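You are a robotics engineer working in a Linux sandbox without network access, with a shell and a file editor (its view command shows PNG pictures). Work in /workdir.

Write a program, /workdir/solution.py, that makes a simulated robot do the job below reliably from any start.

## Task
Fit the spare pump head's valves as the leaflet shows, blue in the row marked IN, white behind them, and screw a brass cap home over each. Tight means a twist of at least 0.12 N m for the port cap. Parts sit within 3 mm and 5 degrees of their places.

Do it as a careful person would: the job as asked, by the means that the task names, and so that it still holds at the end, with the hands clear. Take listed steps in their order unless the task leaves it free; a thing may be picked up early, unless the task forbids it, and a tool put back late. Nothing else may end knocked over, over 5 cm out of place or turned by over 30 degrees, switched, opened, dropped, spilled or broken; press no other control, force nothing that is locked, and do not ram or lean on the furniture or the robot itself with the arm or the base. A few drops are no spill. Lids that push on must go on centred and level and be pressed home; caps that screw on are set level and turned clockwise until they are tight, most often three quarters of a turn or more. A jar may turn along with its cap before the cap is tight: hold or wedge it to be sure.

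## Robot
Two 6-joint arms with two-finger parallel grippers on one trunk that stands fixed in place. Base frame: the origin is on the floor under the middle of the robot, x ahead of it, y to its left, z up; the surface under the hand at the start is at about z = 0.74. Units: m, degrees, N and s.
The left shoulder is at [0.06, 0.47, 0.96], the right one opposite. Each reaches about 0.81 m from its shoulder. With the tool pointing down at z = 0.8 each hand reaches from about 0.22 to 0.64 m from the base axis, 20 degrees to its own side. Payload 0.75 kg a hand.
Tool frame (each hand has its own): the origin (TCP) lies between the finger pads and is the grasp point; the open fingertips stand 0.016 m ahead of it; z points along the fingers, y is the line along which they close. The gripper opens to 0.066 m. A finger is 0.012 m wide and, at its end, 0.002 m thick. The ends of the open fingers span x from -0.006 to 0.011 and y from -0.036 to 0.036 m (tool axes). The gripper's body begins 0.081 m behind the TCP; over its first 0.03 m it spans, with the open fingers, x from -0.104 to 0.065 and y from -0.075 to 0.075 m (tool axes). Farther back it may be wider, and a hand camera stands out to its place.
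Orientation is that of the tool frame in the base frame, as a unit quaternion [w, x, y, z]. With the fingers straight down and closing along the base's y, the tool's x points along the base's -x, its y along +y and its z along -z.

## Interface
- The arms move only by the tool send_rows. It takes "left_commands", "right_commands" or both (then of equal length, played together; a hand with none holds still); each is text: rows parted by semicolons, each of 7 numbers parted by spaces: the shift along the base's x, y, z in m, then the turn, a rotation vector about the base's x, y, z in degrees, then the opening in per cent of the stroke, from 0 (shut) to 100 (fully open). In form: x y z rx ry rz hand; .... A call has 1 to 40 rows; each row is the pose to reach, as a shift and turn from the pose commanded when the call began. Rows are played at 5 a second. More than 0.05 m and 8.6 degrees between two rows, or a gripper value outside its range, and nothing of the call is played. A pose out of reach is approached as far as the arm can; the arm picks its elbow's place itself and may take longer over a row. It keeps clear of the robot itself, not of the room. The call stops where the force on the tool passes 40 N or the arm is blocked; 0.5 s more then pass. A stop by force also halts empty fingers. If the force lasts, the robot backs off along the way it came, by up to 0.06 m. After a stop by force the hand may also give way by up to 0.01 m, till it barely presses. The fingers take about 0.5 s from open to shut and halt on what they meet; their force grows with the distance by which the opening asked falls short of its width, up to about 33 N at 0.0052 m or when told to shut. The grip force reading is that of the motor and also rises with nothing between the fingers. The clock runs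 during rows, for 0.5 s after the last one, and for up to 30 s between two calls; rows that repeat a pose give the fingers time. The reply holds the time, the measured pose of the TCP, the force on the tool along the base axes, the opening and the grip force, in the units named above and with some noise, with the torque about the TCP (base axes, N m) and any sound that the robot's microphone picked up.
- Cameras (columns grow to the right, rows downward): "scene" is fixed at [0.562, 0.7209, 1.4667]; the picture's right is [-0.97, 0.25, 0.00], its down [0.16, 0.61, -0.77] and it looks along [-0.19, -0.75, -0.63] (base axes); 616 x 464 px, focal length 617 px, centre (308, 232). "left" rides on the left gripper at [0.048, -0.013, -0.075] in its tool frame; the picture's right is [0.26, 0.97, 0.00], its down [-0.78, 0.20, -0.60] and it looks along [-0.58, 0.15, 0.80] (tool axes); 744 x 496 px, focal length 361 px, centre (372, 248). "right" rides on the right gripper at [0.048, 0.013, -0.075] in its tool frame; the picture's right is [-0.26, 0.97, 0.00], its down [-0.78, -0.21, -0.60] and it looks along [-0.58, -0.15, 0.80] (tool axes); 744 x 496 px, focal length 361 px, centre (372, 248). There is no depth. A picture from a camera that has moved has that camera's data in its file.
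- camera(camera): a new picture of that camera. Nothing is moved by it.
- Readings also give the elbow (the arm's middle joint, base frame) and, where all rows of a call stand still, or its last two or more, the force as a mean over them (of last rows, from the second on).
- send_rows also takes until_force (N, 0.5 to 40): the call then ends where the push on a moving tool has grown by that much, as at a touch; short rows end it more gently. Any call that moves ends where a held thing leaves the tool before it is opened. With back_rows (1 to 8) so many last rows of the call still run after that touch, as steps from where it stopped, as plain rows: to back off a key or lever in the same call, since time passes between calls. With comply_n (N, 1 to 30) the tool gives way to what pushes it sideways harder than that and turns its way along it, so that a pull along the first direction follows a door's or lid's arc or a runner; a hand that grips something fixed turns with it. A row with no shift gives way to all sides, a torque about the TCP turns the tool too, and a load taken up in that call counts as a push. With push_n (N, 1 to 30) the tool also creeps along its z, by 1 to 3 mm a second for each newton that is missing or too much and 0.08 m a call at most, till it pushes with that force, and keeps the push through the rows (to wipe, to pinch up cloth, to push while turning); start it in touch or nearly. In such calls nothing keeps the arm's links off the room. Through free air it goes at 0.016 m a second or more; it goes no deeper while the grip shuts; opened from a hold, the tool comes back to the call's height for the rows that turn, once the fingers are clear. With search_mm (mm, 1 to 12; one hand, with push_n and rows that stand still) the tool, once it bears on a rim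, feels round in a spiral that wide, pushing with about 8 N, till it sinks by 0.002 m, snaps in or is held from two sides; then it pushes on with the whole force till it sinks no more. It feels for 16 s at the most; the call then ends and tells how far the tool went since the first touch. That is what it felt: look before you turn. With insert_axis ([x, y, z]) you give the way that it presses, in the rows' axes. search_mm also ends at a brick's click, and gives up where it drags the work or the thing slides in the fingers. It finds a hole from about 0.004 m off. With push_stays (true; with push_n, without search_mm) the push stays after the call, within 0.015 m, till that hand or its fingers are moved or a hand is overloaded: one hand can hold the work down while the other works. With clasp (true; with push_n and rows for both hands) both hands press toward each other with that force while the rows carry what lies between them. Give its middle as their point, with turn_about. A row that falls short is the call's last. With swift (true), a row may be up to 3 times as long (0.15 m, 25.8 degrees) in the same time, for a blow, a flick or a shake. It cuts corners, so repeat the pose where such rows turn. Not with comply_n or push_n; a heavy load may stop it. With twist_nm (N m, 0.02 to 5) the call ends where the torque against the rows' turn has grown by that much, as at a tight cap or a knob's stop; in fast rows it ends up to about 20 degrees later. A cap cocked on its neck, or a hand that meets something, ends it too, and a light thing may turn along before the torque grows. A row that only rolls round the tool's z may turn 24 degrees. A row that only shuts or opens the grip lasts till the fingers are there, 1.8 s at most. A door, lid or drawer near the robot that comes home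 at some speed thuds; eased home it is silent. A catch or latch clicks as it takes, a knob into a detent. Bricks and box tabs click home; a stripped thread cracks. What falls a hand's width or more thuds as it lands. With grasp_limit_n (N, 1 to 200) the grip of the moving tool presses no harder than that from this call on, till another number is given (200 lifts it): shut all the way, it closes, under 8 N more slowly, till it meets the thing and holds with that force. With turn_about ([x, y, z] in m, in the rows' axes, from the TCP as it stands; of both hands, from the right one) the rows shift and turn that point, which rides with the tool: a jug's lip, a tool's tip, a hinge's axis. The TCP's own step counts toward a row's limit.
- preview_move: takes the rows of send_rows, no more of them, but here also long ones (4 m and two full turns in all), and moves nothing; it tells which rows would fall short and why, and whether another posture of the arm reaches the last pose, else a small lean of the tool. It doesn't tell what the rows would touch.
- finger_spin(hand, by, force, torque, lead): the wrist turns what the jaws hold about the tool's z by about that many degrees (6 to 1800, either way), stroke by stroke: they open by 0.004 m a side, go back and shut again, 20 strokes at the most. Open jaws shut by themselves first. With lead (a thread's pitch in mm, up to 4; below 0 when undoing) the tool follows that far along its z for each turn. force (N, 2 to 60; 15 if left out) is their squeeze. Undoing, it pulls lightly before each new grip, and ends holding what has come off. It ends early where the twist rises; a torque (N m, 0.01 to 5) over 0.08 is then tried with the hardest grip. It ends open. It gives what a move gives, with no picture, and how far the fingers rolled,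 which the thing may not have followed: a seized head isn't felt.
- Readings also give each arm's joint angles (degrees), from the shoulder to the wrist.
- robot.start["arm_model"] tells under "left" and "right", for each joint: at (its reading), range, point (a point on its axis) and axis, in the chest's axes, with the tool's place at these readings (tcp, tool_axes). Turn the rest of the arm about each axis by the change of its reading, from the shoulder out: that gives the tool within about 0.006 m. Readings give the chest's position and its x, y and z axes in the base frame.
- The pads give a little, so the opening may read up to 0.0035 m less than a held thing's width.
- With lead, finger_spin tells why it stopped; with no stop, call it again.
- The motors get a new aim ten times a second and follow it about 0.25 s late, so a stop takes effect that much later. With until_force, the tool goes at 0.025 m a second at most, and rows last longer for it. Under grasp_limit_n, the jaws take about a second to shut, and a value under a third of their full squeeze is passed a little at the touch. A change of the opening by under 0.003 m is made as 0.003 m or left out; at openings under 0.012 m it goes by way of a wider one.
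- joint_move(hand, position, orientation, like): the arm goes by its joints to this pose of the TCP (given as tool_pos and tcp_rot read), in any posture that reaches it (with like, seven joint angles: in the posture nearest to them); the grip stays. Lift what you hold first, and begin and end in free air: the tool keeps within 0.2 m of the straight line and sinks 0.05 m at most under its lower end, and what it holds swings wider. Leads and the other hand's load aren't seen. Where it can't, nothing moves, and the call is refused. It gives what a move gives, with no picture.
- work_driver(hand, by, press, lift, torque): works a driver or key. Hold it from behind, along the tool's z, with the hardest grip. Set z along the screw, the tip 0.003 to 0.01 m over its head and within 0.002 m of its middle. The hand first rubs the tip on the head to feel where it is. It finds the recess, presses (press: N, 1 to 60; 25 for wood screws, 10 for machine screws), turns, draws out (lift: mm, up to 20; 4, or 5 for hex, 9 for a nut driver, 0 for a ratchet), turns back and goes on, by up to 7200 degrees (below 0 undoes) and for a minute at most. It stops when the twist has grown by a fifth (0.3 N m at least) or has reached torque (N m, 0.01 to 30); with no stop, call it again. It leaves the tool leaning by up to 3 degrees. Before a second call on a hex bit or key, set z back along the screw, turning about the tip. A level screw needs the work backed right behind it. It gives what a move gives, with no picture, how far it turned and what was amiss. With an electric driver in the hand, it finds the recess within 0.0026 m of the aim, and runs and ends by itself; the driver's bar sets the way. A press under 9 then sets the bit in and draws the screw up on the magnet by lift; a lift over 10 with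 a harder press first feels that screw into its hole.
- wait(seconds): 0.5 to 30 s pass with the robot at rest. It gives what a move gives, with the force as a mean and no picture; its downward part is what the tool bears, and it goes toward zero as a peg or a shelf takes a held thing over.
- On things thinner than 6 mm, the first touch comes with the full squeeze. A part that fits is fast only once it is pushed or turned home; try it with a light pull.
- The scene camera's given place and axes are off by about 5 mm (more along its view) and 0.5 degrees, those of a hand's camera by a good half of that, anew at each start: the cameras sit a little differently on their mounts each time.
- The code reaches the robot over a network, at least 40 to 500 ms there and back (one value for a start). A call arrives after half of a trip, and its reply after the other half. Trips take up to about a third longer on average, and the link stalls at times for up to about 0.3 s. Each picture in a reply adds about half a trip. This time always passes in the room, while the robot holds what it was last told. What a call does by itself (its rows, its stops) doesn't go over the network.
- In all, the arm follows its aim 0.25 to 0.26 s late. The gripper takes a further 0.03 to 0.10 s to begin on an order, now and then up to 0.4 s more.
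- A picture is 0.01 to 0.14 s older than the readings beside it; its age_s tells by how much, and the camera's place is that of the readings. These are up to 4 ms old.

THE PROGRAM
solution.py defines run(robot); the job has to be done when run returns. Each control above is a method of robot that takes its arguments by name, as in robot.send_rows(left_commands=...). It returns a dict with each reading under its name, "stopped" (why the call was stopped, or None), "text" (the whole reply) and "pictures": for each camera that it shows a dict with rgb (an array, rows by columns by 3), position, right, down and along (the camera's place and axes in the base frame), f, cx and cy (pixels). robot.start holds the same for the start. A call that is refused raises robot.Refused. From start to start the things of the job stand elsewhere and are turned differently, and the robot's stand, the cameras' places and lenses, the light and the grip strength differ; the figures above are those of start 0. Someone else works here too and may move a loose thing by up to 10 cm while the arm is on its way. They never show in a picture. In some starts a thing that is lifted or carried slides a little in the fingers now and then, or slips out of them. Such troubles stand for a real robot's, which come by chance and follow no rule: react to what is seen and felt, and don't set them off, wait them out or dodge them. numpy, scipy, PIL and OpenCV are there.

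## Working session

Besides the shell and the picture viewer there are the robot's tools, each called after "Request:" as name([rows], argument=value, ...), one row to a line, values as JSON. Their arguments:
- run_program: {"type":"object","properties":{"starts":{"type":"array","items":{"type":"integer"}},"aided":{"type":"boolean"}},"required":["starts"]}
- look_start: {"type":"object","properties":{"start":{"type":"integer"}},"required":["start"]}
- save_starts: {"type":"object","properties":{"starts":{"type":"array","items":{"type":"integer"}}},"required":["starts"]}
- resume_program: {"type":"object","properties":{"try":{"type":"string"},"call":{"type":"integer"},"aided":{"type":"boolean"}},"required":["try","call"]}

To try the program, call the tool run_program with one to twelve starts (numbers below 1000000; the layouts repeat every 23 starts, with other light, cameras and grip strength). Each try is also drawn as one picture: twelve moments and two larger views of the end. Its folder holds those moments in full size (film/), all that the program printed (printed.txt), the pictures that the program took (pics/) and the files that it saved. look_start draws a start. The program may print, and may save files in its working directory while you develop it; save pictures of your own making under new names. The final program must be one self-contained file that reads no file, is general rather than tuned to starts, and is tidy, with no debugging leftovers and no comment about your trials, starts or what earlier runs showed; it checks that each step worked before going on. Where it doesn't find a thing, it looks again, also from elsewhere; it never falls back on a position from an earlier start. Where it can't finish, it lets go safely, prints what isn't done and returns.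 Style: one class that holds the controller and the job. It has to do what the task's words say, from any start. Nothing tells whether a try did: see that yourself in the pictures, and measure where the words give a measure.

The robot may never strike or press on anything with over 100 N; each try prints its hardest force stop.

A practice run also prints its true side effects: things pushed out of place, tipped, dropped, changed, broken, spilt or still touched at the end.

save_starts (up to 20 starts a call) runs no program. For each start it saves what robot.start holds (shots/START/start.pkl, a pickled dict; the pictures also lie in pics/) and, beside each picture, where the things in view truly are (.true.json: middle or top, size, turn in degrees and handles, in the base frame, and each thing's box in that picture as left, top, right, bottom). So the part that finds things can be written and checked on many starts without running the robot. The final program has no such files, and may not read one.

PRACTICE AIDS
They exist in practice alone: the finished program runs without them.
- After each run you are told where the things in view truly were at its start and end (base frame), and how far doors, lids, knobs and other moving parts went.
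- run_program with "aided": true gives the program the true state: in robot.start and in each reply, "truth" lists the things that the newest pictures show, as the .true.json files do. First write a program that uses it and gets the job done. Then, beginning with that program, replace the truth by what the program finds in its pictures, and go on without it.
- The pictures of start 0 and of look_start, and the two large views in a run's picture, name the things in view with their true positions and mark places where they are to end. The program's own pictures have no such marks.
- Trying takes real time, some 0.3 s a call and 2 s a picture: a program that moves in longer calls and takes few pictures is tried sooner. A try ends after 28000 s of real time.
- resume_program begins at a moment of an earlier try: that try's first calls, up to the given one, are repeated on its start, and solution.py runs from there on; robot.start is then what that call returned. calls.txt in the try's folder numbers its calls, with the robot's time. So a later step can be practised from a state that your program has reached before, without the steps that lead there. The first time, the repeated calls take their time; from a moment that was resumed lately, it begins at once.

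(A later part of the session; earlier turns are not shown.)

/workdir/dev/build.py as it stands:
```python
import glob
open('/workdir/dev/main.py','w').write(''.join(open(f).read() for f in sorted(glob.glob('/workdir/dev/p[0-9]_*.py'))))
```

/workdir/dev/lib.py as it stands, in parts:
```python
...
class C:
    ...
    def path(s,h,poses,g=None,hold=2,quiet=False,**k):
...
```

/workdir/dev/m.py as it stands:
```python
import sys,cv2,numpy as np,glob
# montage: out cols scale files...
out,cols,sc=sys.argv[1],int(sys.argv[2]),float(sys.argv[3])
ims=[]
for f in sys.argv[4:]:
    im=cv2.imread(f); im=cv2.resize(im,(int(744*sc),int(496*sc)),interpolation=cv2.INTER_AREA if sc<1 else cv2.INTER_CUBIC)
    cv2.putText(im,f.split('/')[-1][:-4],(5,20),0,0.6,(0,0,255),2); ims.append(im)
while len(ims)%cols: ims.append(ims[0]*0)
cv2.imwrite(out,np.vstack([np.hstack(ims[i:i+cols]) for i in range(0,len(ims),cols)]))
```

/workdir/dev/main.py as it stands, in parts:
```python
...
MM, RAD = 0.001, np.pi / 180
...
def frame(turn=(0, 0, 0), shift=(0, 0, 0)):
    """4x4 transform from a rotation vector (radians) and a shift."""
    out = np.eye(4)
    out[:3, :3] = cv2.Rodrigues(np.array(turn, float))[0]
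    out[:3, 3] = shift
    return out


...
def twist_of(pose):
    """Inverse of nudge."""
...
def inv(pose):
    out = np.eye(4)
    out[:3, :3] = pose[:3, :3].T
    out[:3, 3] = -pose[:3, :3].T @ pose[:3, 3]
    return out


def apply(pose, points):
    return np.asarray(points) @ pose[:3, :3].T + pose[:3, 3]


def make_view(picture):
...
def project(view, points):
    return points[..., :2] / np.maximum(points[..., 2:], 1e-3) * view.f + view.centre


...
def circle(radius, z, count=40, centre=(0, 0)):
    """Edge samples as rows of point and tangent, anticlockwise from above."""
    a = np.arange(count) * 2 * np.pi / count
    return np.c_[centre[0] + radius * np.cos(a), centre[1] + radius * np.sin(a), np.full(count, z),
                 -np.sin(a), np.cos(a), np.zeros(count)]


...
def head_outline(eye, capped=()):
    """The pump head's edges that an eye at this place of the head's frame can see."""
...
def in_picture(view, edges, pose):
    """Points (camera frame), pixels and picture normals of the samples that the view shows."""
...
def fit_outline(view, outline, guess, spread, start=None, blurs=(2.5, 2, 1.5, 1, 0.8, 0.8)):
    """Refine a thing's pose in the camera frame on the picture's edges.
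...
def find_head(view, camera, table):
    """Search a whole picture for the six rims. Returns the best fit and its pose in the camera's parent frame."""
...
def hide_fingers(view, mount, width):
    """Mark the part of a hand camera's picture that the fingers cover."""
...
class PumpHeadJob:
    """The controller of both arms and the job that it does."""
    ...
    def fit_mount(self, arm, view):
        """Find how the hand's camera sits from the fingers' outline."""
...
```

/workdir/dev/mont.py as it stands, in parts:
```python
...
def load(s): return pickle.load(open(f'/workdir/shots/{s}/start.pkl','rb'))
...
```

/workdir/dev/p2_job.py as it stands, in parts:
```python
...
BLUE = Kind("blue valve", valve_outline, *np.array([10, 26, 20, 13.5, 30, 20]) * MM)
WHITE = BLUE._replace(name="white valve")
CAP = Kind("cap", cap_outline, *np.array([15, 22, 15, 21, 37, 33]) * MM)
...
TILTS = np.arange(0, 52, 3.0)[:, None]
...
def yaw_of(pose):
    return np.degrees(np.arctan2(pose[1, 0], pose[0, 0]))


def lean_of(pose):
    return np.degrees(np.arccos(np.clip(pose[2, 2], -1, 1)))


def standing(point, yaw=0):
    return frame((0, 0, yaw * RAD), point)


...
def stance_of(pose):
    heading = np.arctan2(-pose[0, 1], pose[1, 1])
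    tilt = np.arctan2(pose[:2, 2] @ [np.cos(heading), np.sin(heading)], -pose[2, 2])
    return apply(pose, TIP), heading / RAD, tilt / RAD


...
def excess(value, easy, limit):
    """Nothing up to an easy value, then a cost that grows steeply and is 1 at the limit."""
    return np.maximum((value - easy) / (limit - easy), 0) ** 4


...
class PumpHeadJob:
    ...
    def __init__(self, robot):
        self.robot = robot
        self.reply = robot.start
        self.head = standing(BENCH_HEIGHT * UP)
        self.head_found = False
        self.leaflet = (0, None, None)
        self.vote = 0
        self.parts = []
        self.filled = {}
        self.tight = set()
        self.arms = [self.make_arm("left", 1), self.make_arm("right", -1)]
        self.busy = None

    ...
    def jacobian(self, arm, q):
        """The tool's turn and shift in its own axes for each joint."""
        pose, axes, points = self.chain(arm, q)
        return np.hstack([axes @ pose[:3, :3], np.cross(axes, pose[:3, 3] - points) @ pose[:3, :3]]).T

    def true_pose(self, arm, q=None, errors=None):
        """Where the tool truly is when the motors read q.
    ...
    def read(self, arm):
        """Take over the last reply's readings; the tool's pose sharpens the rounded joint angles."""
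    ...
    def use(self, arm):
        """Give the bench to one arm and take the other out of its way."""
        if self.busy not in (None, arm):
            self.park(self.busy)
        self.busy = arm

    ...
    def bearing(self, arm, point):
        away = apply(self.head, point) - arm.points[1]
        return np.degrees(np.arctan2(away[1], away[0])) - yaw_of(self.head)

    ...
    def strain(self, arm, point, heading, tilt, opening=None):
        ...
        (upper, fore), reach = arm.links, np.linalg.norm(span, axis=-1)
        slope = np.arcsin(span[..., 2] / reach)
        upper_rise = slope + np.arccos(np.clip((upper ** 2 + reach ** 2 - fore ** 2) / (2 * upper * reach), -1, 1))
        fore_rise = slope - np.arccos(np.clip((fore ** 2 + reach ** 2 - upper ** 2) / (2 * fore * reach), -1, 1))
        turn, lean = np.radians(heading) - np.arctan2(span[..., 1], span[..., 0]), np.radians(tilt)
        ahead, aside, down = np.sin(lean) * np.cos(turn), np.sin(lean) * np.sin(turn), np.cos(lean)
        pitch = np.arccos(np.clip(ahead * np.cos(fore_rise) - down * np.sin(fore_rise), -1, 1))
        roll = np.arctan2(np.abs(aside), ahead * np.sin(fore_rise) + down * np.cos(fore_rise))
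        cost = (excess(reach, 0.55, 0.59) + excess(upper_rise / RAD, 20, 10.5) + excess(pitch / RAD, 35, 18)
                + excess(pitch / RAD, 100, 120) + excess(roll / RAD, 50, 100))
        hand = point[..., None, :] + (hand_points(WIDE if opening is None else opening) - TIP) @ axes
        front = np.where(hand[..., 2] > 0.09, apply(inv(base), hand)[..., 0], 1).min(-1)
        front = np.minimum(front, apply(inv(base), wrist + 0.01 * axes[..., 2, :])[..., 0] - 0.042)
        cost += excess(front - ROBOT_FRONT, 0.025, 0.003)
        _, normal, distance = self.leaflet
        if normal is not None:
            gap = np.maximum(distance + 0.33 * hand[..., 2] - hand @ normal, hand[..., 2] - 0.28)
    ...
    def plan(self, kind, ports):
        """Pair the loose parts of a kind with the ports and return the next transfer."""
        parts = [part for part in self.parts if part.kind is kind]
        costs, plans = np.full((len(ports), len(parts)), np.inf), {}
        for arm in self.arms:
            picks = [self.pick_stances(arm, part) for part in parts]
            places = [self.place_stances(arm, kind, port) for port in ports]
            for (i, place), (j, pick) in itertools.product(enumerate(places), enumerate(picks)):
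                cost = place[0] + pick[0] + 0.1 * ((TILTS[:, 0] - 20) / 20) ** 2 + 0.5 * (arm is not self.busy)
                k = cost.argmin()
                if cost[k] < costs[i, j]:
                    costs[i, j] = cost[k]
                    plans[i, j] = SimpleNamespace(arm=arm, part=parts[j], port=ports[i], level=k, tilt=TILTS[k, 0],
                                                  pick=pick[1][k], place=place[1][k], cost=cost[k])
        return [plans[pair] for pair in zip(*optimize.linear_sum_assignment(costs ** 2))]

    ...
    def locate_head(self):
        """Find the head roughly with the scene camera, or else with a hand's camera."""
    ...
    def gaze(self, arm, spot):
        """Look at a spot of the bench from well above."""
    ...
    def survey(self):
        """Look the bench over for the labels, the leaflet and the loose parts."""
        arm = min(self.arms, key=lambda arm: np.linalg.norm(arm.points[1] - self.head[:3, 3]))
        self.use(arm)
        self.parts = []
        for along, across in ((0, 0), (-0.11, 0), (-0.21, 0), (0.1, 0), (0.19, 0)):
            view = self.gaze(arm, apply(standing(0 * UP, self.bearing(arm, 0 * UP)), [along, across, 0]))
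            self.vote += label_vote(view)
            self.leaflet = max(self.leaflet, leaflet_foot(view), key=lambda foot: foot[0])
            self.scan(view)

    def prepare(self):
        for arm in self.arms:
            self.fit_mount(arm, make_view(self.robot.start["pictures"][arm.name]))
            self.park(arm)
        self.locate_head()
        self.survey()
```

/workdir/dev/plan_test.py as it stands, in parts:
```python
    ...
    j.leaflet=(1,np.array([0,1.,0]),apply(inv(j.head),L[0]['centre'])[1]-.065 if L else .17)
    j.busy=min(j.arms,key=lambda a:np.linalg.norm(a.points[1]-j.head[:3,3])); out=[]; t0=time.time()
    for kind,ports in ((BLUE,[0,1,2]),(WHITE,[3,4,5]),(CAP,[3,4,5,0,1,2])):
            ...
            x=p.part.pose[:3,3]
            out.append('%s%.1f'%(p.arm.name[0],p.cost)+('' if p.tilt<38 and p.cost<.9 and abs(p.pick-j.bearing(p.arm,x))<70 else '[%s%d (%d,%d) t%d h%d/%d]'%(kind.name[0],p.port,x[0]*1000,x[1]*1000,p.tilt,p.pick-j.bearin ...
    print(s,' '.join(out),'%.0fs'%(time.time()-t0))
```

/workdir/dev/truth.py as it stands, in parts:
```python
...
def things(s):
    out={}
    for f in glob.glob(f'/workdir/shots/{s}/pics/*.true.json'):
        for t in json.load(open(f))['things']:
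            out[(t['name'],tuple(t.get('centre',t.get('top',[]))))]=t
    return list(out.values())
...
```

```bash
cd /workdir; python3 - <<'E'
s=open('dev/p2_job.py').read()
s=s.replace("0.1 * ((TILTS[:, 0] - 20) / 20) ** 2 + 0.5 * (arm is not self.busy)","0.2 * ((TILTS[:, 0] - 18) / 15) ** 2 + 0.4 * (arm is not self.arms[0])")
s=s.replace("excess(reach, 0.55, 0.59) + excess(upper_rise / RAD, 20, 10.5)","excess(reach, 0.555, 0.592) + excess(upper_rise / RAD, 18, 10.5)")
s=s.replace('''        arm = min(self.arms, key=lambda arm: np.linalg.norm(arm.points[1] - self.head[:3, 3]))
        self.use(arm)''','''        arm = self.arms[0]
        self.use(arm)''')
s=s.replace('''        self.locate_head()
        self.survey()''','''        self.locate_head()
        self.arms.sort(key=lambda arm: np.linalg.norm(arm.points[1] - self.head[:3, 3]))
        self.survey()''')
s=s.replace("        self.head_found = False\n","")
s=s.replace("if self.busy not in (None, arm):","if self.busy is not None and self.busy is not arm:")
open('dev/p2_job.py','w').write(s)
t=open('dev/plan_test.py').read()
t=t.replace("j.busy=min(j.arms,key=","j.arms.sort(key=").replace("p.tilt<38 and p.cost<.9","p.tilt<34 and p.cost<1.1")
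open('dev/plan_test.py','w').write(t)
E
python3 dev/build.py; python3 dev/plan_test.py
cat > dev/wrap.py <<'E'
"""debug wrapper around main.PumpHeadJob: logs to log.txt, saves views"""
import sys,pickle,time,traceback,os; sys.path.insert(0,'/workdir/dev')
import main
from main import *
np.set_printoptions(suppress=True,linewidth=220,formatter={'float':lambda x:'%.1f'%x})
def six(x): return np.r_[np.degrees(x[:3]),x[3:]*1000]
class Counting:
    def __init__(s,robot,n=0): s._r=robot; s.n=n; s.start=robot.start; s.Refused=robot.Refused
    def __getattr__(s,k):
        f=getattr(s._r,k)
        def g(**kw): s.n+=1; return f(**kw)
        return g
LOG=open('log.txt','a',buffering=1)
class Dbg(PumpHeadJob):
    nv=0; keep=True
    def log(s,*a): print('%4.0f #%d'%(s.reply['t'],s.robot.n),*a,file=LOG)
    def send(s,arm,aims,opening,**o):
        stop=super().send(arm,aims,opening,**o); r=s.reply
        odd=[l for l in r['text'].split('\n') if l.strip() and not l.startswith(('left','right','chest','t:'))]+[l for l in r['text'].split('\n') if l.startswith(('left hand','right hand'))]
        p,h,t=stance_of(s.true_pose(arm))
        s.log('  ',arm.name[0],sys._getframe(2).f_code.co_name if 0 else '',len(aims),'tip',p*1000,'h%.1f t%.1f w%.1f'%(h,t,arm.width*1000),'F',np.array(r[arm.name+'_contact_force']),'Tz',r[arm.name+'_ft_torque'][2],*(['STOP',stop] if stop else []),*odd)
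        return stop
    def learn_leads(s,arm,q,way):
        m=s.jacobian(arm,q)@(arm.q-q); m[3:]=(inv(s.head)@arm.reading)[:3,:3]@m[3:]
        s.log('        miss',six(m),'q',np.degrees(q).round()); super().learn_leads(arm,q,way)
    def look(s,arm):
        v=super().look(arm); s.nv+=1; v.n=s.nv; v.items=[]; v.arm=arm.name; s.flush(); s.view=v; v.raw=v.pose.copy()
        s.log('  look',v.n); return v
    def flush(s):
        v=s.__dict__.pop('view',None)
        if v is None: return
        im=np.clip(v.rgb,0,255).astype('u1').copy()
        for outline,pose,col in v.items:
            pose=inv(v.pose)@pose
            for u,w in in_picture(v,outline(inv(pose)[:3,3]),pose)[2]: cv2.circle(im,(int(round(u)),int(round(w))),1,col,-1)
        cv2.imwrite('v%03d.jpg'%v.n,im[...,::-1],[1,85])
        if s.keep: pickle.dump(dict(png=cv2.imencode('.png',v.rgb.astype('u1'))[1],hidden=cv2.imencode('.png',v.hidden)[1],pose=v.pose,f=v.f,centre=v.centre,head=s.head,arm=v.arm,filled={k:x.name for k,x in s.filled.items()}),open('v%03d.pkl'%v.n,'wb'))
    def sight_head(s,arm,view):
        old=s.true_pose(arm); ok=super().sight_head(arm,view)
        s.log('  sight',ok,'%.2f %d'%(LAST[0].share,LAST[0].count),six(np.r_[twist_of(s.true_pose(arm)@inv(old))[:3],(s.true_pose(arm)-old)[:3,3]]))
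        capped=[p for p,k in s.filled.items() if k is CAP]
        view.items.append((lambda e:head_outline(e,capped),np.eye(4),(255,0,0) if ok else (90,0,0))); return ok
    def measure(s,view,outline,pose,*a,**k):
        f=super().measure(view,outline,pose,*a,**k)
        s.log('  fit',outline.__name__[:5],f.found,'%.2f %d'%(f.share,f.count),f.pose[:3,3]*1000,'yaw %.1f lean %.1f'%(yaw_of(f.pose),lean_of(f.pose)),'moved',six(twist_of(inv(pose)@f.pose)))
        if hasattr(view,'items'): view.items.append((outline,f.pose,(0,255,0) if f.found else (255,0,255)))
        return f
    def checkpoint(s,tag):
        d={k:v for k,v in s.__dict__.items() if k not in('robot','view')}; pickle.dump((d,s.robot.n),open('ck_%d.pkl'%s.robot.n,'wb')); s.log('CHECKPOINT',tag)
LAST=[None]
for name in ('search_outline','fit_outline'):
    def hook(f=getattr(main,name)):
        def g(*a,**k): LAST[0]=f(*a,**k); return LAST[0]
        return g
    setattr(main,name,hook())
def restore(robot,path,cls=Dbg):
    d,n=pickle.load(open('/workdir/runs/'+path,'rb')); c=cls.__new__(cls); c.__dict__.update(d); c.robot=Counting(robot,n)
    kinds={k.name:k for k in (BLUE,WHITE,CAP)}
    for p in c.parts: p.kind=kinds[p.kind.name]
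    c.filled={p:kinds[k.name] for p,k in c.filled.items()}
    return c
def loadv(f):
    d=pickle.load(open(f,'rb')); p=d['pose']
    v=make_view(dict(rgb=cv2.imdecode(d['png'],1),right=p[:3,0],down=p[:3,1],along=p[:3,2],position=p[:3,3],f=d['f'],cx=d['centre'][0]+.5,cy=d['centre'][1]+.5))
    v.hidden=cv2.imdecode(d['hidden'],0); v.d=d; return v
E
cat > solution.py <<'E'
import sys; sys.path.insert(0,'/workdir/dev')
from wrap import *
def run(robot):
    j=Dbg(Counting(robot))
    try: j.prepare()
    finally: j.flush()
    print('vote %.2f'%j.vote,'leaflet',j.leaflet,[(p.kind.name[0],*(p.pose[:2,3]*1000).round().astype(int).tolist()) for p in j.parts])
E
```

```text
0 l0.9[b0 (-148,65) t42 h-10/-35] l0.1 l0.0 r0.4 l0.3 l0.2 l0.2 l0.5 r0.4 l0.0 l0.1 l0.1 8s
1 l0.8[b2 (-196,45) t39 h-5/30] l0.2 l0.1 l0.4 l0.3 l0.3 l0.3 l0.6 r0.4 l0.1 l0.1 l0.1 8s
2 l0.3[b2 (-174,40) t36 h-5/30] l0.0 l0.0 l0.3 l0.4 l0.2 l0.2 l0.5 l0.4 l0.1 l0.1 l0.1 7s
3 l0.2 l0.1 l0.1 r0.4 l0.3 l0.2 l0.2 l0.4 l0.4 l0.0 l0.1 l0.1 7s
4 l0.1 l0.0 l0.0 l0.2 l0.0 l0.0 l0.3[c3 (194,-144) t27 h-115/-10] l0.1 l0.1 l0.1[c0 (-9,-200) t18 h-70/-10] l0.1 l0.1 6s
5 l0.3[b2 (-156,45) t36 h-5/30] l0.0 l0.0 r0.4 l0.3 l0.2 l0.2 l0.5 l0.4 l0.0 l0.1 l0.1 8s
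6 l0.9[b0 (-154,68) t42 h-10/-35] l0.1 l0.0 r0.4 l0.3 l0.2 l0.2 l0.4 l0.4 l0.0 l0.1 l0.1 5s
7 l0.1 l0.0 l0.0 r0.6 r0.4 l0.2 l0.2 l0.4 l0.4 l0.0 l0.1 l0.1 7s
8 l0.0 l0.0 l0.0 l0.1 l0.0 l0.0 l0.1[c3 (94,-150) t18 h-80/-5] l0.1 l0.1 l0.1[c0 (0,-197) t15 h85/-5] l0.1 l0.3 5s
9 l0.1 l0.0 l0.0 l0.1 l0.0 l0.0 l0.1 l0.1 l0.1 l0.1[c0 (110,-167) t18 h-75/-15] l0.1 l0.1[c2 (-55,-190) t18 h80/35] 6s
10 l1.0[b2 (-214,45) t42 h10/35] l0.1 l0.0 r0.5 l0.3 l0.3 l0.3 r0.5 r0.4 l0.1 l0.1 l0.1 5s
11 l0.2 l0.0 l0.0 l0.2 l0.2 l0.0 l0.1 l0.1 l0.1 l0.1 l0.1 l0.1 7s
12 l0.3[b0 (-173,69) t36 h-5/-35] l0.0 l0.0 l0.2 l0.2 l0.0 l0.0 l0.1 l0.1 l0.1 l0.1 l0.1[c2 (81,-218) t18 h-75/35] 5s
13 l1.1[b0 (-145,69) t42 h-10/-35] l0.2 l0.0 r0.4 l0.3 l0.2 l0.2 l0.4 l0.4 l0.0 l0.1 l0.1 9s
14 l1.0[b2 (-150,70) t42 h-10/35] l0.1 l0.0 r0.4 l0.3 l0.3 l0.2 l0.5 r0.4 l0.1 l0.1 l0.1 7s
15 l0.4[b0 (-186,45) t36 h0/-30] l0.2 l0.0 r0.4 l0.3 l0.1 l0.1 l0.3 l0.3 l0.1 l0.0 l0.1 8s
16 l0.1 l0.1 l0.0 l0.2 l0.2 l0.0 l0.1 l0.1 l0.1 l0.1 l0.1 l0.1 6s
17 l1.6[b2 (-200,68) t42 h0/35] l0.1 l0.0 r0.4 l0.3 l0.2 l0.2 l0.4 l0.4 l0.1 l0.1 l0.2[c2 (133,-224) t24 h-75/30] 8s
18 r0.0 r0.0 r0.0 r0.1 r0.1[w3 (170,63) t18 h70/-45] r0.0 r0.0 r0.0 r0.0 r0.1 r0.0 r0.3 6s
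19 r3.2[b2 (-9,108) t48 h-15/-30] l0.0 l0.0 r0.6 l0.3 l0.2 l0.2 l0.3 l0.0 l0.0 l0.1 7s
20 l0.4[b0 (-132,49) t36 h0/-30] l0.1 l0.0 r0.5 l0.3 l0.2 l0.2 l0.3 l0.4 l0.0 l0.1 l0.1 7s
21 l1.2[b0 (-189,45) t45 h-15/-35] l0.4[b2 (-148,37) t36 h0/30] l0.1 l0.4[w5 (126,55) t36 h10/-35] l0.4 l0.2 l0.3 l0.4 l0.5 l0.1 l0.1 l0.2[c2 (62,-236) t21 h85/25] 7s
22 l0.3 l0.0 l0.0 l0.2 l0.2 l0.0 l0.1 l0.1 l0.1 l0.0 l0.0 l0.1 6s
```

Request:
run_program(starts=[0,18])

```text
start 0: the program ran to its end; ended at 27 s after 13 calls; force stops 0; side effects: none; picture: runs/016_start0/film.png
truly, at the start (base frame, m): inlet valve middle [0.575, 0.164, 0.753], turned -171.0 degrees; inlet valve middle [0.614, 0.112, 0.753], turned -98.0 degrees; inlet valve middle [0.661, 0.084, 0.753], turned 91.0 degrees; outlet valve middle [0.428, -0.146, 0.753], turned -130.0 degrees; outlet valve middle [0.375, -0.048, 0.753], turned -83.0 degrees; outlet valve middle [0.413, -0.076, 0.753], turned -173.0 degrees; port cap middle [0.391, 0.195, 0.751], turned -135.0 degrees; port cap middle [0.479, 0.17, 0.751], turned 38.0 degrees; port cap middle [0.375, 0.127, 0.751], turned -136.0 degrees; port cap middle [0.436, 0.114, 0.751], turned 21.0 degrees; port cap middle [0.376, 0.027, 0.751], turned -169.0 degrees; port cap middle [0.306, 0.043, 0.751], turned -155.0 degrees; nozzle kit box middle [0.612, 0.23, 0.75], turned -42.0 degrees; brown mailer right inner wall middle [0.63, 0.34, 0.741], turned to -0.0 degrees (shut 90.0, open 0.0)
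truly, at the end (base frame, m): inlet valve middle [0.575, 0.164, 0.753], turned -171.0 degrees; inlet valve middle [0.614, 0.112, 0.753], turned -98.0 degrees; inlet valve middle [0.661, 0.084, 0.753], turned 91.0 degrees; outlet valve middle [0.428, -0.146, 0.753], turned -130.0 degrees; outlet valve middle [0.375, -0.048, 0.753], turned -83.0 degrees; outlet valve middle [0.413, -0.076, 0.753], turned -173.0 degrees; port cap middle [0.391, 0.195, 0.751], turned -135.0 degrees; port cap middle [0.479, 0.17, 0.751], turned 38.0 degrees; port cap middle [0.375, 0.127, 0.751], turned -136.0 degrees; port cap middle [0.436, 0.114, 0.751], turned 21.0 degrees; port cap middle [0.376, 0.027, 0.751], turned -169.0 degrees; port cap middle [0.306, 0.043, 0.751], turned -155.0 degrees; leaflet middle [0.692, -0.083, 0.873], turned -131.0 degrees; tap lever middle [0.465, -0.489, 1.02], turned to -0.0 degrees (shut 0.0, open 90.0); nozzle kit box middle [0.612, 0.23, 0.75], turned -42.0 degrees; brown mailer right inner wall middle [0.63, 0.34, 0.741], turned to -0.0 degrees (shut 90.0, open 0.0)
truly, parts that move: brown mailer right inner wall turns from 90 (shut) to 0 (open) degrees: -0 at the start, -0 to -0 on the way, -0 at the end; tap lever turns from 0 (shut) to 90 (open) degrees: -0 at the start, -0 to -0 on the way, -0 at the end; brown mailer right wall top turns from 90 (shut) to 0 (open) degrees: -0 at the start, -0 to -0 on the way, -0 at the end; brown mailer right lid wing turns from 90 (shut) to 0 (open) degrees: 0 at the start, 0 to 0 on the way, 0 at the end
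vote 1.36 leaflet (np.float32(0.37130836), array([-0.1, 1.0, 0.0]), np.float64(0.11600000000000002)) [('w', 133, 6), ('c', 87, -93), ('b', -150, -50), ('c', -43, -201), ('c', 17, -163), ('c', 125, -153), ('c', -86, -121), ('c', -16, -112), ('b', -142, 16), ('w', 172, 66), ('b', -156, 69)]

start 18: the program ran to its end; ended at 31 s after 13 calls; force stops 0; side effects: none; picture: runs/016_start18/film.png
truly, at the start (base frame, m): inlet valve middle [0.512, -0.115, 0.753], turned -177.0 degrees; inlet valve middle [0.623, -0.206, 0.753], turned -176.0 degrees; inlet valve middle [0.647, -0.25, 0.753], turned 45.0 degrees; outlet valve middle [0.349, -0.132, 0.753], turned 143.0 degrees; outlet valve middle [0.37, -0.341, 0.753], turned 166.0 degrees; outlet valve middle [0.303, -0.301, 0.753], turned -94.0 degrees; port cap middle [0.532, -0.037, 0.751], turned 175.0 degrees; port cap middle [0.636, -0.11, 0.751], turned -24.0 degrees; port cap middle [0.466, -0.07, 0.751], turned 170.0 degrees; port cap middle [0.462, -0.127, 0.751], turned 173.0 degrees; port cap middle [0.401, -0.071, 0.751], turned -164.0 degrees; port cap middle [0.304, -0.101, 0.751], turned -89.0 degrees; leaflet middle [0.491, -0.476, 0.873], turned -178.0 degrees; nozzle kit box middle [0.695, -0.17, 0.75], turned -87.0 degrees
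truly, at the end (base frame, m): inlet valve middle [0.512, -0.115, 0.753], turned -177.0 degrees; inlet valve middle [0.623, -0.206, 0.753], turned -176.0 degrees; inlet valve middle [0.647, -0.25, 0.753], turned 45.0 degrees; outlet valve middle [0.349, -0.132, 0.753], turned 143.0 degrees; outlet valve middle [0.37, -0.341, 0.753], turned 166.0 degrees; outlet valve middle [0.303, -0.301, 0.753], turned -94.0 degrees; port cap middle [0.532, -0.037, 0.751], turned 175.0 degrees; port cap middle [0.636, -0.11, 0.751], turned -24.0 degrees; port cap middle [0.466, -0.07, 0.751], turned 170.0 degrees; port cap middle [0.462, -0.127, 0.751], turned 173.0 degrees; port cap middle [0.401, -0.071, 0.751], turned -164.0 degrees; port cap middle [0.304, -0.101, 0.751], turned -89.0 degrees; nozzle kit box middle [0.695, -0.17, 0.75], turned -87.0 degrees; leaflet middle [0.491, -0.476, 0.873], turned -178.0 degrees; brown mailer right inner wall middle [0.786, -0.105, 0.741], turned to -0.0 degrees (shut 90.0, open 0.0); brown mailer right wall top middle [0.82, -0.105, 0.741], turned to -0.0 degrees (shut 90.0, open 0.0)
truly, parts that move: brown mailer right inner wall turns from 90 (shut) to 0 (open) degrees: -0 at the start, -0 to -0 on the way, -0 at the end; brown mailer right wall top turns from 90 (shut) to 0 (open) degrees: -0 at the start, -0 to -0 on the way, -0 at the end
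vote 1.50 leaflet (np.float32(0.3994029), array([-0.0, 1.0, 0.0]), np.float64(0.13600000000000004)) [('c', 71, -169), ('w', 122, -108), ('c', 167, -139), ('w', -221, -98), ('w', 169, 60), ('w', 101, 100), ('b', -40, -125), ('w', 6, -111), ('w', -208, -64), ('c', 5, -170), ('b', -150, -34), ('b', -174, 9), ('c', -61, -202), ('c', -165, -130)]
```

```bash
cd /workdir; cat runs/016_start0/log.txt | cut -c1-200; python3 dev/m.py view/a.png 4 0.62 runs/016_start0/v*.jpg runs/016_start18/v*.jpg
```

```text
   2 #1    l  5 tip [280.4 330.7 307.2] h-25.0 t0.9 w65.9 F [6.3 -4.4 3.7] Tz 0.0
   2 #1         miss [0.5 -0.9 0.0 0.2 1.0 7.2] q [32.0 -18.0 110.0 0.0 88.0 7.0]
   5 #2    r  9 tip [281.1 -329.2 310.0] h24.9 t0.9 w65.9 F [6.6 4.1 3.7] Tz -0.02
   5 #2         miss [-0.9 -0.8 0.1 1.1 0.4 10.0] q [32.0 -18.0 110.0 0.0 88.0 7.0]
   9 #4    l  12 tip [2.5 -77.9 216.6] h90.1 t8.7 w65.9 F [-10.8 12.0 -3.9] Tz 0.03
   9 #4         miss [0.2 0.3 -0.1 2.4 -2.5 -2.8] q [45.0 37.0 52.0 0.0 82.0 -0.0]
   9 #5   look 1
   9 #5   sight True 0.68 560 [0.6 -2.1 4.3 -4.9 2.6 -0.4]
   9 #5   fit valve True 0.71 157 [-150.3 -49.6 -0.2] yaw -0.0 lean 0.0 moved [-0.0 0.0 -0.0 1.2 -0.6 -0.2]
   9 #5   fit valve True 0.72 153 [-140.5 14.9 -0.3] yaw -0.0 lean 0.0 moved [-0.0 -0.0 -0.0 2.0 -2.1 -0.3]
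   9 #5   fit valve False 0.33 157 [-217.1 -102.1 0.3] yaw -0.0 lean 0.1 moved [0.1 -0.0 -0.0 -1.1 0.9 0.3]
   9 #5   fit valve False 0.41 44 [-284.1 -98.9 0.4] yaw -0.0 lean 0.0 moved [0.0 -0.0 0.0 -8.1 -4.9 0.4]
   9 #5   fit valve False 0.37 157 [-208.3 -31.0 -0.7] yaw -0.0 lean 0.1 moved [-0.0 0.1 -0.0 12.2 3.0 -0.7]
   9 #5   fit valve False 0.23 133 [-389.8 -0.5 0.4] yaw -0.0 lean 0.0 moved [-0.0 0.0 -0.0 -4.3 2.0 0.4]
   9 #5   fit valve True 0.70 157 [132.9 5.6 0.2] yaw -0.0 lean 0.1 moved [0.1 -0.0 0.0 -3.6 -3.9 0.2]
   9 #5   fit valve True 0.71 157 [172.0 65.3 -0.3] yaw -0.0 lean 0.1 moved [0.1 -0.0 -0.0 -5.0 -5.7 -0.3]
  12 #6    l  3 tip [0.8 -147.8 227.2] h90.0 t-0.2 w65.9 F [10.0 -9.2 1.0] Tz -0.01
  12 #6         miss [0.2 0.1 0.1 0.6 2.3 -1.3] q [46.0 26.0 67.0 -1.0 87.0 -3.0]
  12 #7   look 2
  12 #7   sight True 0.64 538 [-0.1 -0.1 0.0 0.1 -0.9 -0.5]
  12 #7   fit valve True 0.71 157 [-140.2 14.8 -0.4] yaw 0.0 lean 0.0 moved [-0.0 -0.0 -0.0 2.3 -3.7 -0.4]
  12 #7   fit valve True 0.69 155 [-154.1 67.6 -0.6] yaw 0.0 lean 0.0 moved [0.0 0.0 0.0 3.4 -6.4 -0.6]
  12 #7   fit valve True 0.58 76 [-40.2 -196.7 0.2] yaw -0.0 lean 0.2 moved [0.2 -0.0 -0.0 3.3 -3.7 0.2]
  12 #7   fit valve False 0.21 157 [-285.5 -170.5 0.3] yaw -0.0 lean 0.0 moved [0.0 -0.0 -0.0 -5.0 1.5 0.3]
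  12 #7   fit valve False 0.47 161 [14.7 -168.1 0.4] yaw -0.0 lean 0.0 moved [-0.0 0.0 0.0 2.7 3.9 0.4]
  12 #7   fit valve False 0.41 155 [-203.5 -106.9 -0.4] yaw 0.0 lean 0.1 moved [0.1 0.1 -0.0 11.0 -5.4 -0.4]
  12 #7   fit valve False 0.14 157 [213.2 -95.9 0.4] yaw -0.0 lean 0.0 moved [-0.0 0.0 0.0 6.2 2.6 0.4]
  12 #7   fit valve False 0.18 111 [271.0 -61.4 0.4] yaw 0.0 lean 0.0 moved [0.0 0.0 0.0 4.0 5.6 0.4]
  12 #7   fit valve False 0.44 155 [-228.2 -59.8 0.5] yaw 0.0 lean 0.1 moved [-0.1 -0.0 0.0 -10.7 1.2 0.5]
  12 #7   fit cap_o True 0.76 156 [16.6 -163.3 -1.3] yaw -0.9 lean 0.1 moved [-0.1 0.0 -0.9 -1.4 -3.3 -1.3]
  12 #7   fit cap_o True 0.76 73 [124.3 -153.1 -0.3] yaw 38.1 lean 0.1 moved [-0.0 -0.1 38.1 2.8 -3.6 -0.3]
  12 #7   fit cap_o True 0.76 142 [-86.5 -120.8 -1.1] yaw -6.3 lean 0.1 moved [0.0 0.1 -6.3 -2.5 0.2 -1.1]
  12 #7   fit cap_o True 0.74 142 [-16.6 -111.3 -1.0] yaw 36.4 lean 0.1 moved [0.1 0.1 36.4 -1.6 2.2 -1.0]
  12 #7   fit cap_o True 0.77 142 [86.6 -92.9 -1.2] yaw 24.3 lean 0.1 moved [0.1 -0.1 24.3 1.1 2.6 -1.2]
  18 #8    l  4 tip [-1.7 -246.6 229.5] h90.2 t0.2 w65.9 F [7.0 -8.2 1.4] Tz 0.0
  18 #8         miss [0.3 -0.2 -0.1 -2.0 3.3 1.0] q [46.0 6.0 96.0 -2.0 78.0 -3.0]
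  18 #9   look 3
  18 #9   sight True 0.63 551 [0.2 0.0 0.0 -0.4 -0.4 0.2]
  18 #9   fit valve True 0.72 156 [-149.6 -50.0 -0.4] yaw 0.0 lean 0.0 moved [-0.0 -0.0 0.0 3.4 -4.0 -0.4]
  18 #9   fit valve True 0.74 158 [-140.4 14.7 -0.6] yaw -0.0 lean 0.0 moved [0.0 -0.0 -0.0 3.6 -6.8 -0.6]
  18 #9   fit valve True 0.68 157 [-154.5 68.1 -0.6] yaw 0.0 lean 0.0 moved [0.0 0.0 0.0 3.0 -7.4 -0.6]
  18 #9   fit valve False 0.11 156 [-149.0 -306.2 0.1] yaw 0.0 lean 0.2 moved [-0.2 -0.0 -0.0 -6.5 6.8 0.1]
  18 #9   fit valve False 0.09 128 [-268.5 -305.7 0.0] yaw -0.0 lean 0.2 moved [-0.2 0.0 -0.0 -1.5 1.3 0.0]
  18 #9   fit valve False 0.30 74 [-367.6 -221.4 0.2] yaw -0.0 lean 0.0 moved [0.0 -0.0 -0.0 -4.6 -5.9 0.2]
  18 #9   fit valve False 0.23 155 [-285.8 -173.0 0.4] yaw 0.0 lean 0.0 moved [0.0 0.0 0.0 -5.3 2.0 0.4]
  18 #9   fit valve False 0.24 157 [252.3 -178.6 -0.8] yaw -0.0 lean 0.0 moved [0.0 -0.0 0.0 -10.2 -6.6 -0.8]
  18 #9   fit valve False 0.16 155 [212.4 -166.1 0.3] yaw 0.0 lean 0.1 moved [-0.0 -0.0 -0.0 5.4 4.4 0.3]
  18 #9   fit valve False 0.15 134 [276.4 -117.9 0.1] yaw 0.0 lean 0.1 moved [-0.0 -0.0 -0.0 0.4 4.6 0.1]
  18 #9   fit cap_o True 0.76 142 [-42.5 -200.8 -1.2] yaw 6.3 lean 0.1 moved [0.1 0.0 6.3 -0.5 1.2 -1.2]
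  18 #9   fit cap_o True 0.75 140 [16.7 -163.5 -0.9] yaw 0.9 lean 0.2 moved [0.1 0.0 0.9 0.2 2.5 -0.9]
  18 #9   fit cap_o True 0.73 135 [124.5 -153.2 -0.8] yaw 39.6 lean 0.1 moved [0.1 -0.1 39.6 1.5 2.3 -0.8]
  18 #9   fit cap_o True 0.75 142 [-86.1 -121.3 -0.8] yaw -5.8 lean 0.1 moved [0.1 -0.0 -5.8 -0.6 2.7 -0.8]
  18 #9   fit cap_o True 0.70 141 [-16.4 -111.7 -0.9] yaw 34.2 lean 0.1 moved [0.1 -0.0 34.2 0.1 3.3 -0.9]
  24 #10    l  8 tip [-0.5 -20.2 201.0] h90.0 t20.6 w65.9 F [-10.8 12.0 -3.1] Tz -0.04
  24 #10         miss [0.2 0.4 -0.0 -0.6 -0.9 2.0] q [46.0 40.0 51.0 -2.0 68.0 -3.0]
  24 #11   look 4
  24 #11   sight True 0.73 291 [-0.2 0.0 -0.0 -0.5 -0.1 -0.4]
  24 #11   fit valve True 0.71 155 [-141.6 15.6 -1.1] yaw 0.0 lean 0.1 moved [0.0 0.1 0.0 2.4 -1.4 -1.1]
  24 #11   fit valve True 0.64 153 [-154.2 67.2 -0.4] yaw 0.0 lean 0.1 moved [-0.1 -0.0 0.0 3.3 -3.8 -0.4]
  24 #11   fit valve False 0.39 73 [-221.6 -31.6 0.2] yaw -0.0 lean 0.0 moved [-0.0 -0.0 -0.0 -5.6 -2.1 0.2]
  24 #11   fit valve True 0.70 115 [172.3 65.7 -0.3] yaw -0.0 lean 0.1 moved [0.1 -0.1 -0.0 -6.2 -5.3 -0.3]
  26 #12    l  3 tip [1.7 30.2 166.5] h90.1 t32.5 w65.9 F [2.7 -1.9 3.0] Tz 0.03
  26 #12         miss [0.1 0.5 -0.0 1.7 -1.7 -3.3] q [46.0 45.0 53.0 -2.0 50.0 -3.0]
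  26 #13   look 5
  26 #13   sight False 0.00 0 [0.0 0.0 0.0 0.0 0.0 0.0]
  26 #13   fit valve True 0.75 155 [-156.5 68.6 -2.1] yaw 0.0 lean 0.2 moved [0.0 0.2 -0.0 4.0 -2.4 -2.1]
```

View /workdir/view/a.png

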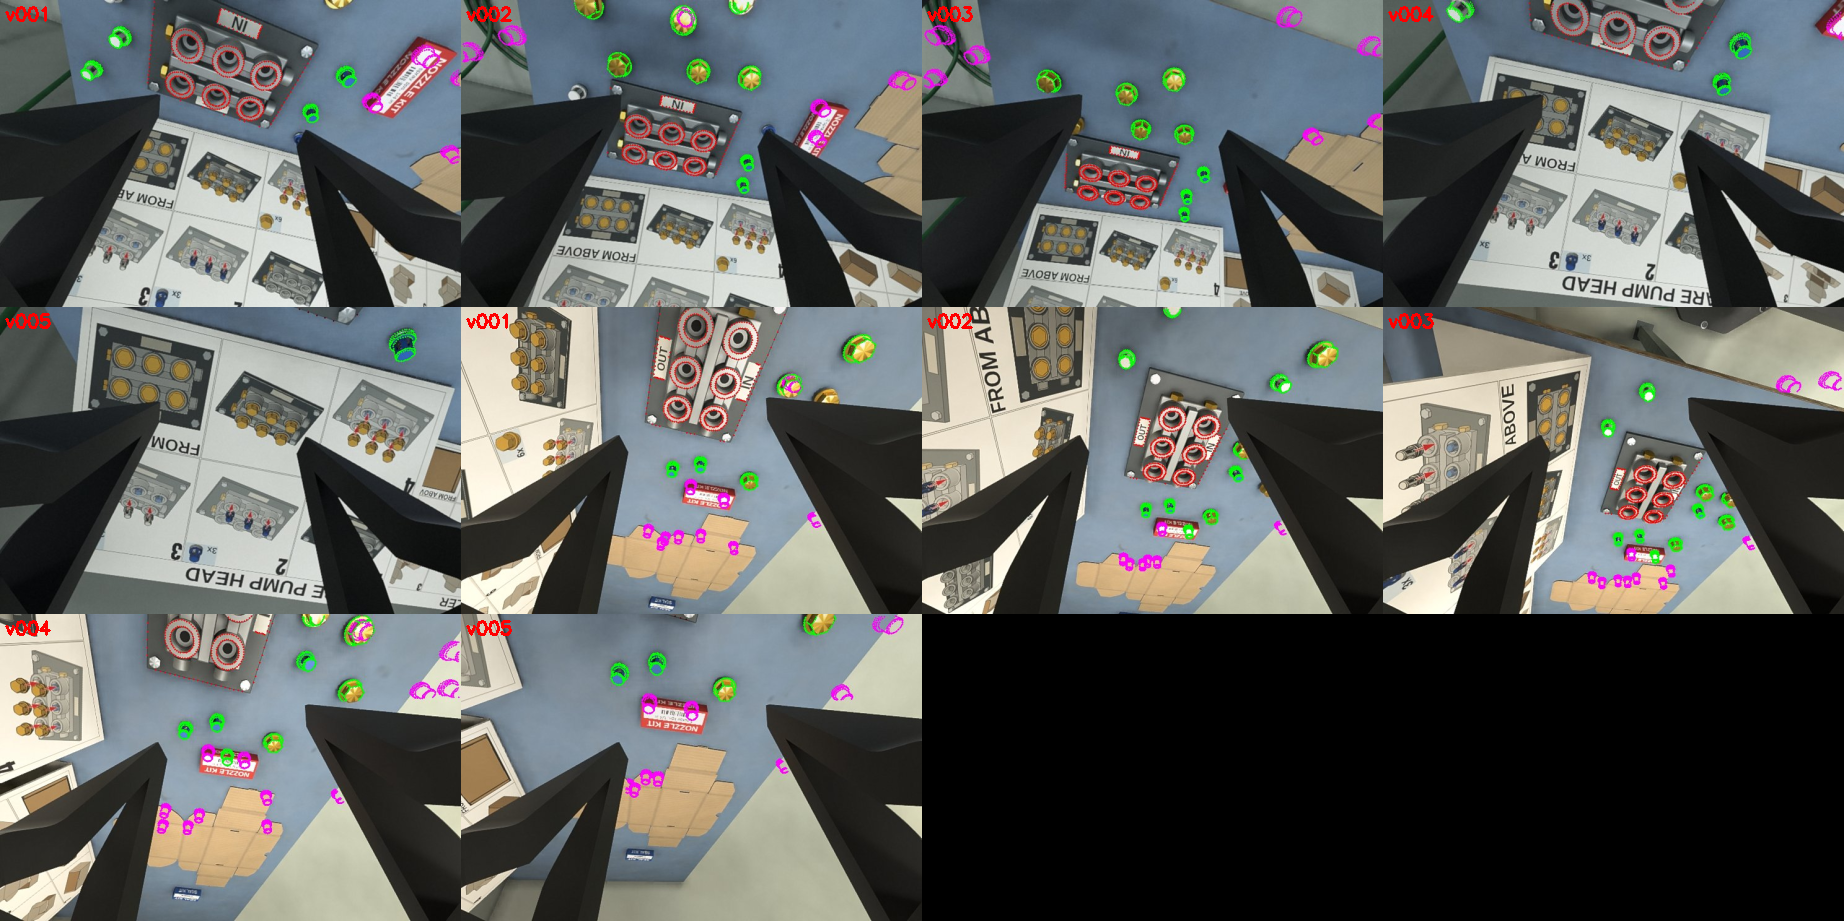

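```bash
cd /workdir; cat > dev/d0.py <<'E'
import sys,pickle,glob; sys.path.insert(0,'/workdir/dev')
from main import *; from mont import load; from truth import things
import os; os.chdir('/tmp'); from wrap import loadv; os.chdir('/workdir')
H=pickle.load(open('/workdir/dev/heads.pkl','rb'))
K={'inlet valve':'b','outlet valve':'w','port cap':'c'}
def truth(s): return [(K[t['name']],apply(inv(H[s]),t['centre'])*[1,1,0]) for t in things(s) if t['name'] in K]
if __name__=='__main__':
  D=[]
  for s in range(40):
    d=load(s); j=PumpHeadJob(SimpleNamespace(start=d))
    for a in j.arms:
        v=make_view(d['pictures'][a.name]); ok=j.fit_mount(a,v); hide_fingers(v,a.mount,a.width); f=find_head(v,v.pose,.74)
        P=v.pose@f.pose
        if f.share>.5 and f.count>300 and np.linalg.norm(P[:2,3]-H[s][:2,3])<.05:
            if (inv(H[s])@P)[0,0]<0: f.pose=f.pose@frame((0,0,np.pi))
            f=fit_outline(v,head_outline,f.pose,[.1,.1,.1,.02,.02,.02])
            D.append((s,a.name,inv(f.pose),a.mount,a.width))
        print(s,a.name[0],int(ok),'%.2f'%f.share,f.count,end=' | ')
  pickle.dump(D,open('dev/d0.pkl','wb')); print(len(D))
def views():
    for s,name,pose,mount,width in pickle.load(open('/workdir/dev/d0.pkl','rb')):
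        v=make_view(load(s)['pictures'][name]); hide_fingers(v,mount,width); v.pose=pose; yield s,name,v
    for s in (0,18):
        for f in sorted(glob.glob(f'/workdir/runs/016_start{s}/v*.pkl')): yield s,f[-8:-4],loadv(f)
E
python3 dev/d0.py
cat > dev/d1.py <<'E'
from d0 import *
rows={k:[] for k in 'bwc'}
for i,(s,name,v) in enumerate(views()):
    for k,p in truth(s):
        uv=project(v,apply(inv(v.pose),p+[0,0,.013]))
        if not(25<uv[0]<719 and 25<uv[1]<470) or v.hidden[int(uv[1]),int(uv[0])]: continue
        rows[k].append(cv2.resize(cv2.getRectSubPix(v.rgb,(44,44),tuple(uv)),(88,88),interpolation=cv2.INTER_CUBIC))
rng=np.random.default_rng(0); out=[]
for k,n in (('w',3),('b',2),('c',2)):
    ims=[rows[k][i] for i in rng.permutation(len(rows[k]))[:20*n]]; print(k,len(rows[k]))
    ims+=[ims[0]*0]*(20*n-len(ims)); out+=[np.hstack(ims[i*20:i*20+20]) for i in range(n)]
cv2.imwrite('/workdir/view/a.png',np.clip(np.vstack(out),0,255)[...,::-1].astype('u1'))
E
cd dev; python3 d1.py
```

```text
0 l 1 0.64 266 | 0 r 1 0.58 275 | 1 l 1 0.31 290 | 1 r 1 0.67 385 | 2 l 1 0.63 249 | 2 r 1 0.77 314 | 3 l 1 0.43 154 | 3 r 1 0.64 272 | 4 l 1 0.00 0 | 4 r 1 0.75 290 | 5 l 1 0.25 251 | 5 r 1 0.58 476 | 6 l 1 0.27 142 | 6 r 1 0.78 256 | 7 l 1 0.54 168 | 7 r 1 0.37 173 | 8 l 1 0.11 189 | 8 r 1 0.76 273 | 9 l 1 0.47 323 | 9 r 1 0.29 521 | 10 l 1 0.31 213 | 10 r 1 0.30 528 | 11 l 1 0.59 387 | 11 r 1 0.82 308 | 12 l 1 0.72 174 | 12 r 1 0.32 176 | 13 l 1 0.32 327 | 13 r 1 0.64 240 | 14 l 1 0.59 145 | 14 r 1 0.67 295 | 15 l 1 0.61 216 | 15 r 1 0.58 373 | 16 l 1 0.63 219 | 16 r 1 0.36 200 | 17 l 1 0.59 187 | 17 r 1 0.68 373 | 18 l 1 0.14 537 | 18 r 1 0.76 570 | 19 l 1 0.10 523 | 19 r 1 0.56 374 | 20 l 1 0.31 68 | 20 r 1 0.70 292 | 21 l 1 0.00 0 | 21 r 1 0.73 212 | 22 l 1 0.36 226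 | 22 r 1 0.28 447 | 23 l 1 0.43 280 | 23 r 1 0.37 425 | 24 l 1 0.45 238 | 24 r 1 0.72 397 | 25 l 1 0.28 506 | 25 r 1 0.20 248 | 26 l 1 0.56 254 | 26 r 1 0.33 298 | 27 l 1 0.26 155 | 27 r 1 0.78 287 | 28 l 1 0.46 156 | 28 r 1 0.42 389 | 29 l 1 0.19 358 | 29 r 1 0.65 393 | 30 l 1 0.17 33 | 30 r 1 0.70 211 | 31 l 1 0.63 413 | 31 r 1 0.74 303 | 32 l 1 0.18 365 | 32 r 1 0.33 525 | 33 l 1 0.55 203 | 33 r 1 0.38 334 | 34 l 1 0.62 158 | 34 r 1 0.79 283 | 35 l 1 0.31 138 | 35 r 1 0.38 258 | 36 l 1 0.48 330 | 36 r 1 0.66 405 | 37 l 1 0.56 315 | 37 r 1 0.76 242 | 38 l 1 0.37 232 | 38 r 1 0.55 366 | 39 l 1 0.16 497 | 39 r 1 0.66 327 | 17
w 47
b 35
c 50
```

View /workdir/view/a.png

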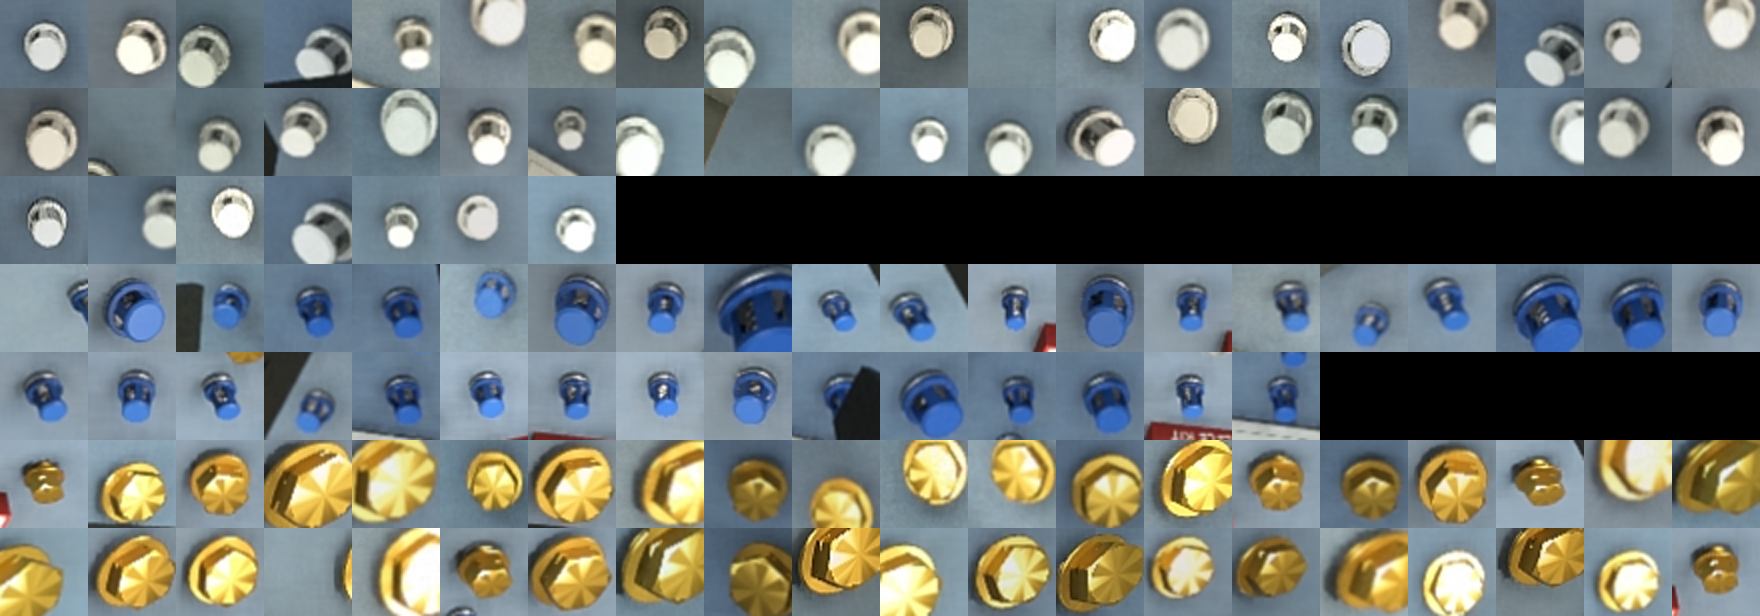

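```bash
cd /workdir; cat > solution.py <<'E'
import sys; sys.path.insert(0,'/workdir/dev')
from wrap import *
class J(Dbg):
    def survey(s):
        arm=s.arms[0]; s.use(arm)
        for along in (-.03,-.12,-.21,.06,.13):
            s.gaze(arm, apply(standing(0*UP,s.bearing(arm,0*UP)),[along,0,0]))
        arm=s.arms[1]
        if arm.name=='right':
            s.use(arm); s.gaze(arm,apply(standing(0*UP,s.bearing(arm,0*UP)),[-.03,0,0]))
def run(robot):
    j=J(Counting(robot))
    try: j.prepare()
    finally: j.flush()
E
```

```text
(no output)
```

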